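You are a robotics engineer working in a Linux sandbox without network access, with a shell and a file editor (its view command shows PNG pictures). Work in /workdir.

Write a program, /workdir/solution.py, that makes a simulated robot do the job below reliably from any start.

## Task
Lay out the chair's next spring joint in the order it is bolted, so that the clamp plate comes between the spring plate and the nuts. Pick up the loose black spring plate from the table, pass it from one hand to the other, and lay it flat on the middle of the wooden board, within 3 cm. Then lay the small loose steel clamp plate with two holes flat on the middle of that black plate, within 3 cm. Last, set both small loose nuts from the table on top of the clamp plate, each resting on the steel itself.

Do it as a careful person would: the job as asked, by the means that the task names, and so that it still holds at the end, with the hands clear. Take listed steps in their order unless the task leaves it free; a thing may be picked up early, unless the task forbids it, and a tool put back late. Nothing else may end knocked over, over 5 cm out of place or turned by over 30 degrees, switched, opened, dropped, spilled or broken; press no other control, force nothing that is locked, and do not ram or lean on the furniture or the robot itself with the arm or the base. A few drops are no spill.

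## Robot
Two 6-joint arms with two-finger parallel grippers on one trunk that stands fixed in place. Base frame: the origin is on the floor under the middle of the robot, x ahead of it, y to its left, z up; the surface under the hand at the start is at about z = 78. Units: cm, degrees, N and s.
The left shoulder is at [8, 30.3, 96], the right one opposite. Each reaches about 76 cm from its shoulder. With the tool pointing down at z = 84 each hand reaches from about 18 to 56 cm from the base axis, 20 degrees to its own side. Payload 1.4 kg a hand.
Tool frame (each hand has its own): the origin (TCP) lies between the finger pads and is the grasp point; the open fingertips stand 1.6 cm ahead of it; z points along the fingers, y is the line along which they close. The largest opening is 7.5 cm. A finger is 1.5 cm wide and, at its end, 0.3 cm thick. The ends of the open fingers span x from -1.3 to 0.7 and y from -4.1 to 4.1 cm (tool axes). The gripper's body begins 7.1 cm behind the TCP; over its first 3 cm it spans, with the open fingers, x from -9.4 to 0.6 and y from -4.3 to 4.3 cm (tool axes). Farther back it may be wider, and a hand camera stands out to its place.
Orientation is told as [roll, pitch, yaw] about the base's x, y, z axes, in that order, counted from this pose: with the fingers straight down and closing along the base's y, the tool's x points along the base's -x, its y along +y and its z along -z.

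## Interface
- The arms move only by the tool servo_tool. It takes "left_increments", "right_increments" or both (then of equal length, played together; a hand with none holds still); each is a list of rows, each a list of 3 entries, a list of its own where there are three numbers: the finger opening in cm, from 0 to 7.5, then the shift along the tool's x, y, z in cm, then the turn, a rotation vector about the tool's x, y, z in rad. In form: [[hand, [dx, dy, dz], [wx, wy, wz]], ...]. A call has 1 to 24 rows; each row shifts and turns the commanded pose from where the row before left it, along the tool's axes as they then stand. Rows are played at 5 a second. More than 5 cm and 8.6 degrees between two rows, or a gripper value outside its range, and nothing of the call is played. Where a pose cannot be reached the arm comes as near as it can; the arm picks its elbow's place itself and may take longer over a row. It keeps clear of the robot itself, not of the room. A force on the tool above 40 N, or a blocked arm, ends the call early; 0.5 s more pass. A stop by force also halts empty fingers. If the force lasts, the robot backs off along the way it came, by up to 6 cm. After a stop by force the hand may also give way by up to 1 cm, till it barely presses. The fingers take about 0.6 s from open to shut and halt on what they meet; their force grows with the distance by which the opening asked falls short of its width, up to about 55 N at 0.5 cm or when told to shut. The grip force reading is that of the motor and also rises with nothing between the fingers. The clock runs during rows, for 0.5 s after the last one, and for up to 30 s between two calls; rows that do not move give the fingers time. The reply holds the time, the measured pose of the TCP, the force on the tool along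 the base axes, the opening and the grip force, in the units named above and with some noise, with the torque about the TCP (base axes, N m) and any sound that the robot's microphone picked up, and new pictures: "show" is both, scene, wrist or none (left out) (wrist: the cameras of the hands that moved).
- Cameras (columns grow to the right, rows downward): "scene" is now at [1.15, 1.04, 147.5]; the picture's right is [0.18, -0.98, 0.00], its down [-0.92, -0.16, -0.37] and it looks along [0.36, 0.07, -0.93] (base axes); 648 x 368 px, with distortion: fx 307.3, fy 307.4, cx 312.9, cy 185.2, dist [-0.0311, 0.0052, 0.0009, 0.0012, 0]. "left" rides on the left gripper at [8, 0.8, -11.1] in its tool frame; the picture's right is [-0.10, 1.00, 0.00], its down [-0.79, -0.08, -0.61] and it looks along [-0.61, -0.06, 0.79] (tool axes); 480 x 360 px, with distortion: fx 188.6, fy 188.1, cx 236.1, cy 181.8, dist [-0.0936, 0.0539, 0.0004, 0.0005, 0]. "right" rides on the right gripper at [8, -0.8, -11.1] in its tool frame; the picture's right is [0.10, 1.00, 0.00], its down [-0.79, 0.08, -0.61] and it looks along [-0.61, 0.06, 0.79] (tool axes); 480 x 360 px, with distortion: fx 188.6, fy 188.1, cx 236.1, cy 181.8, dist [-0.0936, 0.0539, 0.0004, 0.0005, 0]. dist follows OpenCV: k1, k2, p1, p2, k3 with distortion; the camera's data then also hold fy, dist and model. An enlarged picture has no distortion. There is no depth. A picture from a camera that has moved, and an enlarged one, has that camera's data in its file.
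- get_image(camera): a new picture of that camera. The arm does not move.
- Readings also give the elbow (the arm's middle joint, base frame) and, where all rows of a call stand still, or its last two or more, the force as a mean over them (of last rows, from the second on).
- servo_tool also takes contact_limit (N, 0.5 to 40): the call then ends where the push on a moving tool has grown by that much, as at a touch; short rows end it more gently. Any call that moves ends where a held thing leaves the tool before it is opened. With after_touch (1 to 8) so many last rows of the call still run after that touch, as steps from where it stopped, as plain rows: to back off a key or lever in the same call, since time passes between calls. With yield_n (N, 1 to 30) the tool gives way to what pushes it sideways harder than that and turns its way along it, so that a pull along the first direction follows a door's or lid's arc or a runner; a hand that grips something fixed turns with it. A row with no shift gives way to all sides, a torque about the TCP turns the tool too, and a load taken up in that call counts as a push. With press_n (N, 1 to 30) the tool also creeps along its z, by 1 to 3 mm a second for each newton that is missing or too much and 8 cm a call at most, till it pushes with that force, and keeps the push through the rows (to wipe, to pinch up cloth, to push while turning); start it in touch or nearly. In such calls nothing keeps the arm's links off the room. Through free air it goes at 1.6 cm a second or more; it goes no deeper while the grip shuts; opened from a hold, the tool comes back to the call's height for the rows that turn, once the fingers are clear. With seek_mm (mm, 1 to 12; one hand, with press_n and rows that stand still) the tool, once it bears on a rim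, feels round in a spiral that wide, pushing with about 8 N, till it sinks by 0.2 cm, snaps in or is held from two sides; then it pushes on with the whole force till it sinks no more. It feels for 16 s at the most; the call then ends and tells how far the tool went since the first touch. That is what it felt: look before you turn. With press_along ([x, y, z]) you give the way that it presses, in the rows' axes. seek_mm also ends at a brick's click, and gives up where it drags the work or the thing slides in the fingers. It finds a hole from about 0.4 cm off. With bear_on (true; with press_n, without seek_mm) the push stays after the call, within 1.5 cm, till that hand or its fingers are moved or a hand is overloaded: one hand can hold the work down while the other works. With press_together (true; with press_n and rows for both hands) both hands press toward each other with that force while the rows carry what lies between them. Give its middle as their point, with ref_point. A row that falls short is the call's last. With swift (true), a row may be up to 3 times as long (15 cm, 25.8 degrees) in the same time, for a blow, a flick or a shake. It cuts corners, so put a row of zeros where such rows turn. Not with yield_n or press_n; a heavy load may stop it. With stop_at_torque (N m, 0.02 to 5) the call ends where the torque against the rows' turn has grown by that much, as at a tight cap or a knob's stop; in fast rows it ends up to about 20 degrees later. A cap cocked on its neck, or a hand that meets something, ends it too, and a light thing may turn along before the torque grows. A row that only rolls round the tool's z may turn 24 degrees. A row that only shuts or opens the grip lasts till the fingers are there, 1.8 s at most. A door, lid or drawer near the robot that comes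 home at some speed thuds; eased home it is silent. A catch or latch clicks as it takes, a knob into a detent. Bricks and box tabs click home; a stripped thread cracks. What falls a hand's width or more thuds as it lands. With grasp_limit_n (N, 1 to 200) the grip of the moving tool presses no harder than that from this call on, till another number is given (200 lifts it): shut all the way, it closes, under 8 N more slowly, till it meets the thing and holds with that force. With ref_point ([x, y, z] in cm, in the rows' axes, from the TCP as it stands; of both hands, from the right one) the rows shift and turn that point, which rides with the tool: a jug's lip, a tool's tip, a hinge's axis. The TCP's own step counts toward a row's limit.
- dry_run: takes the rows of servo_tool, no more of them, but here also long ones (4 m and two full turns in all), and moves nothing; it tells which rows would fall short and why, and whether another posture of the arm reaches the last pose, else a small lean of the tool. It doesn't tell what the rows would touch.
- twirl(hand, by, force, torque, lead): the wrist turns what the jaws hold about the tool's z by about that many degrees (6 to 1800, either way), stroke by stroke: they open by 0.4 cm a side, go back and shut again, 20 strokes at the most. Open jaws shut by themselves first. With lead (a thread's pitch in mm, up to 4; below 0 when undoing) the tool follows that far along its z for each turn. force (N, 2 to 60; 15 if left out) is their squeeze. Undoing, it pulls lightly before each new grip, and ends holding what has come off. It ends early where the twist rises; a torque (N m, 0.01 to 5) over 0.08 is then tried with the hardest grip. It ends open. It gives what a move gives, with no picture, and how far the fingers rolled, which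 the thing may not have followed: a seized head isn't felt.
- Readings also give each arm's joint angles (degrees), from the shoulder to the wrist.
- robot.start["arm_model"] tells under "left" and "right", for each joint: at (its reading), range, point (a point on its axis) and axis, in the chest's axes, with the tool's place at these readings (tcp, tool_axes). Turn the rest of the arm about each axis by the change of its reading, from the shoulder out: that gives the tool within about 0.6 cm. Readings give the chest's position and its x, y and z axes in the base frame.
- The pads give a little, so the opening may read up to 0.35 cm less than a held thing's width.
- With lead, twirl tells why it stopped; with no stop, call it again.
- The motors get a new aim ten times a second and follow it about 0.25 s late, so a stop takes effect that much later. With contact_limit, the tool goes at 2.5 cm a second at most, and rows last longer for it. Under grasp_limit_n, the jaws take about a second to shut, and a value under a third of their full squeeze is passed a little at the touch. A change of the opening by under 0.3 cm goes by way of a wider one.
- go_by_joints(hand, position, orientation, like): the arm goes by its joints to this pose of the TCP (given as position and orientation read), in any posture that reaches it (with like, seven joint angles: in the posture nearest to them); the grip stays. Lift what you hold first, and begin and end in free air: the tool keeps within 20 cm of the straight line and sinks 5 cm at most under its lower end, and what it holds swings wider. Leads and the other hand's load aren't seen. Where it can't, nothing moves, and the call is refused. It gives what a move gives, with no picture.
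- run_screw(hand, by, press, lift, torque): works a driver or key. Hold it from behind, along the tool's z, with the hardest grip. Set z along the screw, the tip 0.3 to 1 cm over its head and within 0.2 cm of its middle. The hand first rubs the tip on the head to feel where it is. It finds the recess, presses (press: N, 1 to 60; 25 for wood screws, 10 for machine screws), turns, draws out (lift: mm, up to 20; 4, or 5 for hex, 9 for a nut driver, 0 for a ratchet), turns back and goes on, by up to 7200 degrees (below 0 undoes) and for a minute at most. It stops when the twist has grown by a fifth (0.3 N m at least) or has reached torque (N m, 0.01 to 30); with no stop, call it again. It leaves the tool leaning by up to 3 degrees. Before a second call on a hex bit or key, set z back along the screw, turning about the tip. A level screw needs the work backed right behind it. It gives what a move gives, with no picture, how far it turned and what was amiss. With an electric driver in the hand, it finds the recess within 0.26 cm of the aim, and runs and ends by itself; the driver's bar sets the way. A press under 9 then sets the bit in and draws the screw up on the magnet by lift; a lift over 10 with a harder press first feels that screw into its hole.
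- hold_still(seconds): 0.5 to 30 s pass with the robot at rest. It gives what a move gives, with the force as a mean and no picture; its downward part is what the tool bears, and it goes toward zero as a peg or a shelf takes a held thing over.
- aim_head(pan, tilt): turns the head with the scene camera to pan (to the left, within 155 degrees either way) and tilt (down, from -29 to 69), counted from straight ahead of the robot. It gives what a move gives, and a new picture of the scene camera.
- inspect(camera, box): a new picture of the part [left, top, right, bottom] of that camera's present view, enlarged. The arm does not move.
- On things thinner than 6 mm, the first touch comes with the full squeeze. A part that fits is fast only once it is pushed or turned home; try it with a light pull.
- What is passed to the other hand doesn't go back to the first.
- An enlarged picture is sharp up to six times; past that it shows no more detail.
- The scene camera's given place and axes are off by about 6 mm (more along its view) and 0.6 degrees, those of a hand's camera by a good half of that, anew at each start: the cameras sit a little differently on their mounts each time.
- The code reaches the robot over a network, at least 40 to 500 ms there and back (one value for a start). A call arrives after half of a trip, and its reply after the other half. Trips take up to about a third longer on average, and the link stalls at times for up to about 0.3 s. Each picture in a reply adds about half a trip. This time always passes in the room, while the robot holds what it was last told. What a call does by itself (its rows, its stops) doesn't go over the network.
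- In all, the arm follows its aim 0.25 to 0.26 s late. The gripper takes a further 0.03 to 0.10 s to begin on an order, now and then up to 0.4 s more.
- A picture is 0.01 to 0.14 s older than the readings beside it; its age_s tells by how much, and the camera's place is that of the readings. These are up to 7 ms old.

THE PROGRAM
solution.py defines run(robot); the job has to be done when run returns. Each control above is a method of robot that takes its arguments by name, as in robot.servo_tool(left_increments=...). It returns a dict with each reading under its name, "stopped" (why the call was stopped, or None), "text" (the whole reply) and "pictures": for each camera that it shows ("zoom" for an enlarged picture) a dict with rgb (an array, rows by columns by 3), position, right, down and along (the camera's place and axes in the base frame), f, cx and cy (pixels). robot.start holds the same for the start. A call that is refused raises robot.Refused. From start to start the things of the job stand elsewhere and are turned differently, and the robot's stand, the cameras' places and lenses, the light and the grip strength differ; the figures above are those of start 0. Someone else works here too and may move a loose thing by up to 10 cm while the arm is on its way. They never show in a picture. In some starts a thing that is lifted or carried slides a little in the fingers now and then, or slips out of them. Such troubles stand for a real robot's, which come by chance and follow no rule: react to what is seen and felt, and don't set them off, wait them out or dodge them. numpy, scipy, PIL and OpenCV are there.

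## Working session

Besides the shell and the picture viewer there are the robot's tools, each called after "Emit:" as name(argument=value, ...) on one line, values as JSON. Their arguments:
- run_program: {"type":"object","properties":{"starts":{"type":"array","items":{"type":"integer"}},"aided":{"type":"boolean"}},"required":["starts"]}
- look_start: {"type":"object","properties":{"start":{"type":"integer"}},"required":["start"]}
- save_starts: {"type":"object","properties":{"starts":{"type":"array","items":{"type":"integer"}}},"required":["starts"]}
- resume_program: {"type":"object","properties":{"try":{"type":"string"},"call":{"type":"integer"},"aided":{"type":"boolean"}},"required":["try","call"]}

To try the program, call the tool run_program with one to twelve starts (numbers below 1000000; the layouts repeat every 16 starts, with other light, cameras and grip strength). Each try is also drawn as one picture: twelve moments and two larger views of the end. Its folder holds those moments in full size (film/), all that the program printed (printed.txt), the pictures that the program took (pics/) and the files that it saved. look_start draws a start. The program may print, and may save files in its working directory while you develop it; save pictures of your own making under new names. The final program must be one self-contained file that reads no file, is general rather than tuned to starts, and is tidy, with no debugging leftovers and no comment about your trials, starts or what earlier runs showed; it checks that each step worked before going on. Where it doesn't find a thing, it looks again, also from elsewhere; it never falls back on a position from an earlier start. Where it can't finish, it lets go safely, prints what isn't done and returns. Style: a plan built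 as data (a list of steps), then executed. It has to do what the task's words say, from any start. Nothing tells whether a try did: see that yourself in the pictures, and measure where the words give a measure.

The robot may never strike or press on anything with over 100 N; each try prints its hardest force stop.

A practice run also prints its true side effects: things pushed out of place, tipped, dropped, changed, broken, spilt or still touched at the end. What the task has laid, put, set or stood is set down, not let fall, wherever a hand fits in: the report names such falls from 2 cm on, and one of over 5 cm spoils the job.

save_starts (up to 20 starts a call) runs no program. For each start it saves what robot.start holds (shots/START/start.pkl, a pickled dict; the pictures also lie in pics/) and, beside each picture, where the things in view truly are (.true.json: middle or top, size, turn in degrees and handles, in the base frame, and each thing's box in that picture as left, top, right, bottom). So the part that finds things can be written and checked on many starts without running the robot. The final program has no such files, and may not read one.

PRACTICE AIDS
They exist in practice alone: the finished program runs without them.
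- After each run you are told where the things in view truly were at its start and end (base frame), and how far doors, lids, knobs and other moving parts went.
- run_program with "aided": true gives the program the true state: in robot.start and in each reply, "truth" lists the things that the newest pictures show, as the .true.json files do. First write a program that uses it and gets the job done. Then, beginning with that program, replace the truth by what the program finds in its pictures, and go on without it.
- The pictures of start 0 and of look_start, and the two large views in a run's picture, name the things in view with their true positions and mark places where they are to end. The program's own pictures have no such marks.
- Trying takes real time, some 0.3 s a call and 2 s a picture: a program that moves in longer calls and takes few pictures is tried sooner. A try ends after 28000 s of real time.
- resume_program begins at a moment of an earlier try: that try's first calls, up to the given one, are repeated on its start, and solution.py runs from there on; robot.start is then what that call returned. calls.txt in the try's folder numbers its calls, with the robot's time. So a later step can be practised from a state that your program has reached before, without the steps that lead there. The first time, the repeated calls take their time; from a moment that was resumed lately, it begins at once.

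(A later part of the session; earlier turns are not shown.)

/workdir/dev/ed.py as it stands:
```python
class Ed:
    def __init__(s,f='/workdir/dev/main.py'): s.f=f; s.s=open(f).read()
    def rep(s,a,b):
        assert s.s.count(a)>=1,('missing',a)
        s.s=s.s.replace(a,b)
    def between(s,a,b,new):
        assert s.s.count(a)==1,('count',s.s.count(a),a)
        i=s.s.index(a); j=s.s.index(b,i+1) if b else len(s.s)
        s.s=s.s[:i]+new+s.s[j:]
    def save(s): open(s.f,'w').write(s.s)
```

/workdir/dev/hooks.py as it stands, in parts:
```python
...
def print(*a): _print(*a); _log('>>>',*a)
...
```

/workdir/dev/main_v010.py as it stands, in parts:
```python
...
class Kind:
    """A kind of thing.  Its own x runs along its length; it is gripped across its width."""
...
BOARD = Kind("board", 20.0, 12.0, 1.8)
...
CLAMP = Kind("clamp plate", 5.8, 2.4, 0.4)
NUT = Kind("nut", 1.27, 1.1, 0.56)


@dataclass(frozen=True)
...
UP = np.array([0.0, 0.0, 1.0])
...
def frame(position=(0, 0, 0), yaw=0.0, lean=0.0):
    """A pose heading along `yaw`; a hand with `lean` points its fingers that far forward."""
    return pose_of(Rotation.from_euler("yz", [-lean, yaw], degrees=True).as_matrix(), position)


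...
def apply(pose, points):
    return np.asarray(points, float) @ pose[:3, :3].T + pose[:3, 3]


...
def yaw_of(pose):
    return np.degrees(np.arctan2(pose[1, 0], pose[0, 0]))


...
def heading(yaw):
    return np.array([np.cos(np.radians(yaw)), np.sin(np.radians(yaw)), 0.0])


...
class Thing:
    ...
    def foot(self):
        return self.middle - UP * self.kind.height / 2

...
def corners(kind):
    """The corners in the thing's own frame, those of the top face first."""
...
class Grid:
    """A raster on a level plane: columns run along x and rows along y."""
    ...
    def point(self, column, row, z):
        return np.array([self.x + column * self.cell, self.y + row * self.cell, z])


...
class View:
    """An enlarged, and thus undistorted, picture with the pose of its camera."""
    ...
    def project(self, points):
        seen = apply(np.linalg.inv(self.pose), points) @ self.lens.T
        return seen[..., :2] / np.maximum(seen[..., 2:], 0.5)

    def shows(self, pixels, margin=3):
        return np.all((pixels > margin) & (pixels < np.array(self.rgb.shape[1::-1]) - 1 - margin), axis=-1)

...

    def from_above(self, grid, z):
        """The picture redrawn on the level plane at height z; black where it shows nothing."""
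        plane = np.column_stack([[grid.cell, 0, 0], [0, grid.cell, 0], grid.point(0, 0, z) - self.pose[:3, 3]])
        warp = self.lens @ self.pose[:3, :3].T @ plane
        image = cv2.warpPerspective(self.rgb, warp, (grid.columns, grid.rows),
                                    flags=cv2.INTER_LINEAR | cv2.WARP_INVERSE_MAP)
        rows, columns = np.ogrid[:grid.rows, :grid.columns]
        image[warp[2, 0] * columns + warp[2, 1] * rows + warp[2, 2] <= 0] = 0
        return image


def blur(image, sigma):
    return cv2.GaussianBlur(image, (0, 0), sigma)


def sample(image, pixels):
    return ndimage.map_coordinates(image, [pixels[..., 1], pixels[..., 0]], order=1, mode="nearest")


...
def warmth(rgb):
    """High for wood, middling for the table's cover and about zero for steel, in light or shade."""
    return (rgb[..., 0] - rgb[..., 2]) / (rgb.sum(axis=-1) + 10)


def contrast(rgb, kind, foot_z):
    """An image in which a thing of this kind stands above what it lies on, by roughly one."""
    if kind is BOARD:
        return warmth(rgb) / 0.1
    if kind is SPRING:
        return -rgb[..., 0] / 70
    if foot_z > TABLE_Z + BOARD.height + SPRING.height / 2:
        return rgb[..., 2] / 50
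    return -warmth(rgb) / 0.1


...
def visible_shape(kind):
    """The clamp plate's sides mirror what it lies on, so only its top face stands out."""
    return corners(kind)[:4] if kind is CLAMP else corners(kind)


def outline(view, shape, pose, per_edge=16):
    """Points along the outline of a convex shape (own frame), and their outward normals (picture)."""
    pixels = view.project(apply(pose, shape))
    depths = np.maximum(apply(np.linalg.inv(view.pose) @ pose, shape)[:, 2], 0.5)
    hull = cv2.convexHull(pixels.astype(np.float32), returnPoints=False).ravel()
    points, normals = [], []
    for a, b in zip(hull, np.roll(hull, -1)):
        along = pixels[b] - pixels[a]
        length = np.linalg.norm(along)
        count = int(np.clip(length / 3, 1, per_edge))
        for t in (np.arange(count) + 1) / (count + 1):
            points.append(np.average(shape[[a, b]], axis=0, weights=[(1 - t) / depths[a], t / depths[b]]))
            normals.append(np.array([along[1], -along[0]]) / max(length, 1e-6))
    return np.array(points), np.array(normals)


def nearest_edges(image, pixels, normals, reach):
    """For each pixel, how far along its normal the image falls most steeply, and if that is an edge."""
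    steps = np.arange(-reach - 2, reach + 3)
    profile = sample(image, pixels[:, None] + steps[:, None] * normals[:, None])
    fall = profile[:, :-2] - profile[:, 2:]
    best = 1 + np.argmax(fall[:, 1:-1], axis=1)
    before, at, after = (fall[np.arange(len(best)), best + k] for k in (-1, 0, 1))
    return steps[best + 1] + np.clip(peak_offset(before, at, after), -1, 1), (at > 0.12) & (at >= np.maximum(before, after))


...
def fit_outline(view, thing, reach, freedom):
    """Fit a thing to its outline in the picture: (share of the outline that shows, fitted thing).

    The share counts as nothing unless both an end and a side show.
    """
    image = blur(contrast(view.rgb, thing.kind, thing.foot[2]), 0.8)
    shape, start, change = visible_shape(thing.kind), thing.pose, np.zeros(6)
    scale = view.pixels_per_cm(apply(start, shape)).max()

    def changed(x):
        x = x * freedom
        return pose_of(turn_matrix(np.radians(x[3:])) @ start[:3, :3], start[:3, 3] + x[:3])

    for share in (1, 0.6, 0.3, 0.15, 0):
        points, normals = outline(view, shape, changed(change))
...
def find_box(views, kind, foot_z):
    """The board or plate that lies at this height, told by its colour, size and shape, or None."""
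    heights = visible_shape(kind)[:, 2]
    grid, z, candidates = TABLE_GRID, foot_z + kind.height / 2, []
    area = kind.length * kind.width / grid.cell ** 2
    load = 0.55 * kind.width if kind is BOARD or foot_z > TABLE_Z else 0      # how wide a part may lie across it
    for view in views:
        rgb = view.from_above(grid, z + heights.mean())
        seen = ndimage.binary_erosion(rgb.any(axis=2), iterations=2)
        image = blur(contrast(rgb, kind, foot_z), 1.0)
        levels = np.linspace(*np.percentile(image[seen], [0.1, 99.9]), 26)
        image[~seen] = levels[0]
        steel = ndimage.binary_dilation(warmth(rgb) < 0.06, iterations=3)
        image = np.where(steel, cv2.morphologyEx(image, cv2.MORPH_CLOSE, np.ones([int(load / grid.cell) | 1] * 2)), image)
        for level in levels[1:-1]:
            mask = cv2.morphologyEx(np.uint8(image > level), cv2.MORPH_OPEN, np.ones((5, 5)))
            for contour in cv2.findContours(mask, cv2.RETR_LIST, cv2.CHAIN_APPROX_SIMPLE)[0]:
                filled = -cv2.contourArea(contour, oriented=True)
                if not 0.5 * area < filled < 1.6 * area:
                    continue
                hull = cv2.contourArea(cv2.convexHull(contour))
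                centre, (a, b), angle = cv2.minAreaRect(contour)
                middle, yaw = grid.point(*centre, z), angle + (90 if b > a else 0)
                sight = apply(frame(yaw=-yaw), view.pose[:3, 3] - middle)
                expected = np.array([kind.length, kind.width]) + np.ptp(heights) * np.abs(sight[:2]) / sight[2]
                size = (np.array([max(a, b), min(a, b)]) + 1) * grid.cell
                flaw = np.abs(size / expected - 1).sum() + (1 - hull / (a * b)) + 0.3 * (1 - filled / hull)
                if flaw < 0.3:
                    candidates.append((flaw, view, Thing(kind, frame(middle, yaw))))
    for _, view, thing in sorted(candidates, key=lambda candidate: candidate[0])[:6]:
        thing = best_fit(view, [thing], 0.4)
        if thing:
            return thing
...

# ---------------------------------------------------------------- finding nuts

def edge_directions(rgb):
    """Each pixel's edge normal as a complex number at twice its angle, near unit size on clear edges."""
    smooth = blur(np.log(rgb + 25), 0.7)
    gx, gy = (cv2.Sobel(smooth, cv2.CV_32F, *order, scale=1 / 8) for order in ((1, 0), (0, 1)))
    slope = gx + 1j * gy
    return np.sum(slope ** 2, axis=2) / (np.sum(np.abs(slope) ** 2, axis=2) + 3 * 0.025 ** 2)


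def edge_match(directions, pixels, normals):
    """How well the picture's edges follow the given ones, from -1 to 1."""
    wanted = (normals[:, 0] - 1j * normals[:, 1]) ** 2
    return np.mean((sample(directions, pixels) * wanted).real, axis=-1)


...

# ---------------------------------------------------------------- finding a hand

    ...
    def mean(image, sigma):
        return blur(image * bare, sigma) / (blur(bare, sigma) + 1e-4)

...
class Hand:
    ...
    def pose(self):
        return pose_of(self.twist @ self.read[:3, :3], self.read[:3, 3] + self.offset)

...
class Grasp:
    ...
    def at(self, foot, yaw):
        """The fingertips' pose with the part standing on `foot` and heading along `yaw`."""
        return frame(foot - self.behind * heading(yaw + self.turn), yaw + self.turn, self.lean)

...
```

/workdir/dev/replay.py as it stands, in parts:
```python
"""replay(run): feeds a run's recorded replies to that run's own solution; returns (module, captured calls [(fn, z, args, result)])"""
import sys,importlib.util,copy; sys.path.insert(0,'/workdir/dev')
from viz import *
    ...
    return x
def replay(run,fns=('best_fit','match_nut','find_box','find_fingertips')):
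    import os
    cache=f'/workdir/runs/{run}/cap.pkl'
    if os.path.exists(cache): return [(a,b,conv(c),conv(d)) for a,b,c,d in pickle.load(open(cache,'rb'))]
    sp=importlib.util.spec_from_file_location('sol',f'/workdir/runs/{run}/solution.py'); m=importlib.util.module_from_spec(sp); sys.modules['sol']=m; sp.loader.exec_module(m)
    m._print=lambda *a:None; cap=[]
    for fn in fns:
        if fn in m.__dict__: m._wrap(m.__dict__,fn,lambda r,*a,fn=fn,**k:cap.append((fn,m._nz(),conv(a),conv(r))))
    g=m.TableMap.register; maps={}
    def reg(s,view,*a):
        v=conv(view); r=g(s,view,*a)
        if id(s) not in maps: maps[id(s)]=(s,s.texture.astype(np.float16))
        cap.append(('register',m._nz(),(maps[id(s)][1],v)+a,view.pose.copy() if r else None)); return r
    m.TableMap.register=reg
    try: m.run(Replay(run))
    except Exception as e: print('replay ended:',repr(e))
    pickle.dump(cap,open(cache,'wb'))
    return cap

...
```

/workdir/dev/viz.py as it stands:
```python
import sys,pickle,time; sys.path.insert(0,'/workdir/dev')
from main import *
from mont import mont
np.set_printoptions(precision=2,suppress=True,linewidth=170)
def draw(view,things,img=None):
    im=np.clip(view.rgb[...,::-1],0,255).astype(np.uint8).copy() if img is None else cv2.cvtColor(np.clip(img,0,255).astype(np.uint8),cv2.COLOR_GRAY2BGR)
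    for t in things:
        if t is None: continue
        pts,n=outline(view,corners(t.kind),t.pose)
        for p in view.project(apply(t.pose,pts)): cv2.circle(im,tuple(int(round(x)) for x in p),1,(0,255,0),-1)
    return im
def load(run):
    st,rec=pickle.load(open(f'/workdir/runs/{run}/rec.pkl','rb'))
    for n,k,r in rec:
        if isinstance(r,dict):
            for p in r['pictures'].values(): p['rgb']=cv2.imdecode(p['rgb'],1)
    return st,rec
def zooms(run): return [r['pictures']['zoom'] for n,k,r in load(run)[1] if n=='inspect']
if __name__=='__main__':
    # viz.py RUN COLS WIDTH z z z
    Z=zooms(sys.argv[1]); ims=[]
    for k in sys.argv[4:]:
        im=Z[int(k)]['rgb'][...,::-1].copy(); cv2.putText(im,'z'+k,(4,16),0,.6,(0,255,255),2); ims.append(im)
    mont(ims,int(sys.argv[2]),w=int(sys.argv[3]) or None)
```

View /tmp/m.png

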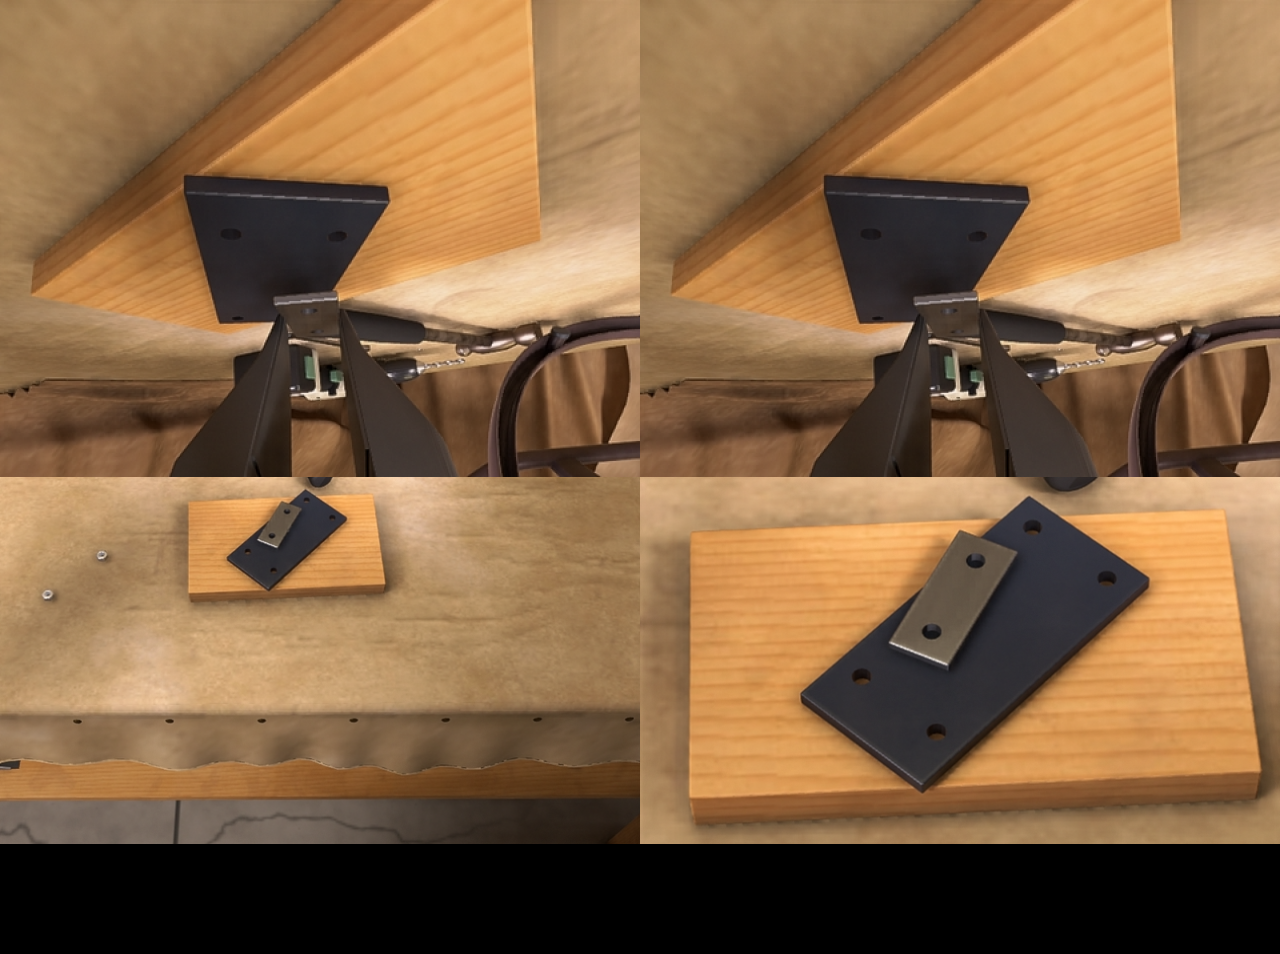

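```bash
cd /workdir
(python dev/replay.py runs/010_start* >/dev/null); python - <<'E'
import sys; sys.path.insert(0,'dev')
from ed import Ed
e=Ed(); rep,between=e.rep,e.between
between('def contrast(','def outline(','''def contrast(rgb, kind):
    """An image in which the orange board, or else the black plate, stands out by roughly one."""
    return warmth(rgb) / 0.1 if kind is BOARD else -rgb[..., 0] / 70


''')
rep("def nearest_edges(","# ---------------------------------------------------------------- finding the board and the spring plate\n\ndef nearest_edges(")
rep("contrast(view.rgb, thing.kind, thing.foot[2])","contrast(view.rgb, thing.kind)")
rep("contrast(rgb, kind, foot_z)","contrast(rgb, kind)")
rep("visible_shape(thing.kind)","corners(thing.kind)")
rep("    heights = visible_shape(kind)[:, 2]\n","")
rep("z + heights.mean()","z"); rep("np.ptp(heights)","kind.height")
rep("-- finding nuts\n","-- finding the clamp plate and the nuts\n# Bare steel takes the colour of whatever it mirrors, so these are told by their edges alone.\n")
between('def edge_match(','# ---------------------------------------------------------------- finding a hand','''def markings(view, thing, with_sides=True):
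    """The edges by which a part is known, as two groups of (points in its own frame, normals in the picture)."""
    kind = thing.kind

    def trace(*shapes):
        return tuple(map(np.concatenate, zip(*(outline(view, shape, thing.pose) for shape in shapes))))

    def circle(x, radius):
        return np.array([heading(angle) * radius + [x, 0, kind.height / 2] for angle in range(0, 360, 20)])

    if kind is NUT:
        return trace(corners(kind) if with_sides else circle(0, kind.width / 2)), trace(circle(0, NUT_BORE))
    points, normals = trace(corners(kind)[:4], corners(kind)[:8 if with_sides else 4],
                            *(circle(x, CLAMP_BORE)[::2] for x in CLAMP_HOLES))
    lengthwise = np.isclose(np.abs(points[:, 1]), kind.width / 2)
    return [(points[group], normals[group]) for group in (lengthwise, ~lengthwise)]


def match_edges(view, directions, thing, reach, turn):
    """The best match for a part within this reach and turn of a guess: (score up to one, part)."""
    steps = np.linspace(-reach, reach, 25)
    places = thing.middle + np.array([[x, y, 0] for x in steps for y in steps])
    yaws = yaw_of(thing.pose) + np.linspace(-turn, turn, 13)
    scores = np.ones((len(yaws), len(places)))
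    for score, yaw in zip(scores, yaws):
        for points, normals in markings(view, Thing(thing.kind, frame(thing.middle, yaw))):
            pixels = view.project(places[:, None] + apply(frame(yaw=yaw), points))
            agreement = sample(directions, pixels) * (normals @ [1, -1j]) ** 2 * view.shows(pixels)
            score *= np.sqrt(np.maximum(agreement.real.mean(axis=1), 0))
    scores = ndimage.gaussian_filter(scores.reshape(len(yaws), len(steps), -1), 0.6).reshape(scores.shape)
    best = np.unravel_index(np.argmax(scores), scores.shape)
    return scores[best], Thing(thing.kind, frame(places[best[1]], yaws[best[0]]))


def likely_places(view, kind, foot_z, count):
    """Where the picture's edges run most like those of this kind's top face: [(score, part)]."""
    grid = view.grid(foot_z + kind.height)
    directions = edge_directions(view.from_above(grid, foot_z + kind.height))
    half = int(0.6 * kind.length / grid.cell)
    yaws = [0] if kind is NUT else range(0, 180, 5)
    scores = np.ones((len(yaws), grid.rows, grid.columns), np.float32)
    for score, yaw in zip(scores, yaws):
        for points, normals in markings(OVERHEAD, Thing(kind, frame(yaw=yaw)), with_sides=False):
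            columns, rows, _ = np.rint(apply(frame(yaw=yaw), points) / grid.cell + half).astype(int).T
            kernel = np.zeros((2 * half + 1, 2 * half + 1), complex)
            np.add.at(kernel, (rows, columns), (normals @ [1, -1j]) ** 2 / len(points))
            agreement = sum(cv2.filter2D(part(directions), -1, part(kernel)) for part in (np.real, np.imag))
            score *= np.sqrt(np.maximum(agreement, 0))
    best = scores.max(axis=0)
    rows, columns = np.nonzero((best == ndimage.maximum_filter(best, 11)) & (best > 0.2))
    return [(value, Thing(kind, frame(grid.point(column, row, foot_z + kind.height / 2),
                                      yaws[np.argmax(scores[:, row, column])])))
            for value, column, row in sorted(zip(best[rows, columns], columns, rows), reverse=True)[:count]]


''')
rep('''NUT = Kind("nut", 1.27, 1.1, 0.56)
''','''NUT = Kind("nut", 1.27, 1.1, 0.56)
CLAMP_HOLES, CLAMP_BORE, NUT_BORE = (-1.8, 1.8), 0.38, 0.29      # places along the length, and radii
''')
rep('''    def from_above(self''','''    def grid(self, z):
        """A raster over what the picture shows of the level plane at height z."""
        rows, columns, _ = self.rgb.shape
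        rays = [[u, v, 1] for u in (0, columns) for v in (0, rows)] @ np.linalg.inv(self.lens).T @ self.pose[:3, :3].T
        points = (self.pose[:3, 3] + rays * (z - self.pose[2, 3]) / rays[:, 2:])[:, :2]
        return Grid(*points.min(axis=0), *np.int64(np.ptp(points, axis=0) / Grid.cell))

    def from_above(self''')
rep('''def blur(image''','''OVERHEAD = View({"rgb": [], "f": 2000, "cx": 0, "cy": 0, "position": 100 * UP,
                 "right": [1, 0, 0], "down": [0, -1, 0], "along": -UP})


def blur(image''')
e.save()
E
cat > /tmp/t4.py <<'E'
import sys,glob; sys.path.insert(0,'/workdir/dev')
from replay import *
from multiprocessing import Pool
def one(run):
  out=[]
  for fn,z,a,r in replay(run):
    if fn=='find_box' and a[1] is CLAMP and (r or a[2]>80):
        t0=time.time()
        c=sorted([(s,t,v) for v in a[0] for s,t in likely_places(v,CLAMP,a[2],3)],key=lambda x:-x[0])
        m=[match_edges(v,edge_directions(v.rgb),t,.3,6) for s,t,v in c[:5]]
        k=int(np.argmax([x[0] for x in m])); other=max([x[0] for x in m if np.linalg.norm(x[1].middle-m[k][1].middle)>.5]+[0])
        out.append(f"{'S' if a[2]>80 else 'T'}{k}:{c[k][0]:.2f}/{m[k][0]:.2f}/{other:.2f}"+(f" d{np.linalg.norm(m[k][1].middle-r.middle):.2f}" if r else ' none'))
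  hand=[]
  for fn,z,a,r in replay(run):
    if fn=='best_fit' and a[1][0].kind is CLAMP and a[0].pose[2,3]<120:
        s,t=match_edges(a[0],edge_directions(a[0].rgb),a[1][0],.7,6)
        s2,_=match_edges(a[0],edge_directions(a[0].rgb),Thing(CLAMP,a[1][0].pose@frame((-2.5,0,0))),.7,6)
        hand.append(f"{s:.2f}({s2:.2f})"+(str(apply(np.linalg.inv(r.pose),t.middle)[:2]) if r else 'none'))
  return run+' '+' | '.join(out)+'\n    hand '+' '.join(hand)
for o in Pool(2).map(one,[r.split('/')[-1] for r in sorted(glob.glob('runs/010_*')+glob.glob('runs/008_*'))]): print(o)
E
time python /tmp/t4.py
```

```text
008_start0 T0:0.84/0.83/0.62 d0.04 | S0:0.64/0.58/0.53 none | T0:0.84/0.83/0.62 d0.04 | S0:0.98/0.81/0.61 d0.07 | S0:0.95/0.77/0.59 none | S0:0.94/0.79/0.61 d0.09 | S0:0.87/0.71/0.62 none | S0:0.86/0.70/0.63 d0.09
    hand 0.80(0.09)[-0.08  0.03] 0.79(0.09)[-0.12  0.05] 0.76(0.05)[-0.2  -0.02] 0.66(0.37)[-0.19  0.  ] 0.65(0.32)[-0.18 -0.02] 0.83(0.22)[0.01 0.01] 0.80(0.15)[0.   0.01]
008_start3 T1:0.82/0.85/0.64 d0.06 | T1:0.80/0.83/0.57 d0.02 | T0:0.88/0.88/0.53 d0.09 | S0:0.61/0.57/0.53 none | T0:0.87/0.86/0.62 d0.06 | S0:0.89/0.79/0.57 d0.07 | S0:0.88/0.74/0.57 d0.06 | S0:0.85/0.74/0.56 d0.09
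    hand 0.75(0.11)[-0.12  0.  ] 0.73(0.24)[-0.15  0.02] 0.73(0.25)[-0.16  0.05] 0.67(0.33)[-0.29 -0.01] 0.65(0.33)[-0.27 -0.01] 0.82(0.45)[ 0.01 -0.03] 0.81(0.44)[0.   0.01]
010_start1 T1:0.81/0.81/0.65 d0.02 | S1:0.62/0.58/0.53 none | T0:0.80/0.81/0.61 d0.01 | S0:0.97/0.78/0.59 d0.04 | S0:0.93/0.73/0.60 d0.06 | S0:0.93/0.74/0.60 d0.04
    hand 0.82(0.16)[-0.1   0.03] 0.80(0.19)[-0.16  0.  ] 0.73(0.18)[-0.24 -0.01] 0.61(0.38)[-0.01 -0.  ] 0.60(0.38)[-0.22 -0.03] 0.77(0.51)[ 0.02 -0.02] 0.76(0.28)[-0.01  0.  ]
010_start2 T0:0.78/0.79/0.66 d0.04 | T0:0.87/0.85/0.59 d0.09 | S0:0.62/0.59/0.54 none | T0:0.79/0.81/0.62 d0.08 | S0:0.90/0.76/0.60 none | S0:0.90/0.75/0.59 none | S0:0.90/0.76/0.59 none
    hand 0.77(0.17)[-0.04  0.03] 0.77(0.21)[-0.34  0.02] 0.75(0.31)[-0.6  0. ]
010_start4 T0:0.85/0.84/0.63 d0.04 | S1:0.64/0.58/0.53 none | T1:0.85/0.85/0.55 d0.05 | S0:0.98/0.83/0.60 d0.01 | S0:0.95/0.79/0.59 d0.00 | S0:0.90/0.72/0.59 d0.04
    hand 0.79(0.09)[-0.09  0.03] 0.80(0.17)[-0.18  0.02] 0.77(0.16)[-0.25 -0.01] 0.61(0.23)[-0.17  0.04] 0.63(0.34)[-0.2  -0.03] 0.76(0.49)[-0.01  0.02] 0.73(0.52)[0.01 0.03]
010_start5 T1:0.85/0.89/0.66 d0.04 | S1:0.63/0.57/0.53 none | T1:0.85/0.88/0.61 d0.04 | S0:0.98/0.79/0.58 d0.02 | S0:0.96/0.76/0.58 d0.02 | S0:0.95/0.72/0.58 d0.02
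    hand 0.81(0.13)[-0.07  0.03] 0.80(0.13)[-0.17  0.  ] 0.74(0.12)[-0.24 -0.  ] 0.62(0.39)[-0.21 -0.  ] 0.62(0.32)[-0.17 -0.02] 0.77(0.46)[-0.05  0.02] 0.60(0.37)[-0.01  0.  ]
010_start6 T0:0.89/0.87/0.66 d0.04 | S0:0.63/0.57/0.53 none | T0:0.89/0.87/0.60 d0.04 | S0:0.97/0.84/0.58 d0.02 | S0:0.96/0.83/0.58 d0.02 | S0:0.96/0.80/0.58 d0.02
    hand 0.81(0.12)[-0.1   0.03] 0.80(0.14)[-0.17  0.01] 0.71(0.19)[-0.17  0.05] 0.61(0.30)[-0.29 -0.01] 0.60(0.26)[-0.23  0.02] 0.73(0.38)[0.02 0.01] 0.68(0.45)[0.01 0.03]
010_start8 T0:0.83/0.81/0.64 d0.03 | S0:0.64/0.56/0.54 none | T0:0.83/0.81/0.61 d0.04 | S0:0.97/0.80/0.59 d0.02 | S0:0.97/0.80/0.59 d0.02 | S0:0.93/0.75/0.59 d0.02 | S0:0.92/0.73/0.59 d0.04
    hand 0.80(0.14)[-0.09  0.  ] 0.76(0.12)[-0.17  0.05] 0.71(0.16)[-0.19 -0.01] 0.57(0.32)[-0.32  0.01] 0.57(0.29)[-0.34  0.  ] 0.72(0.28)[0.03 0.01] 0.73(0.34)[-0.   -0.01]
real	1m38.635s
user	2m55.701s
sys	0m1.560s
```

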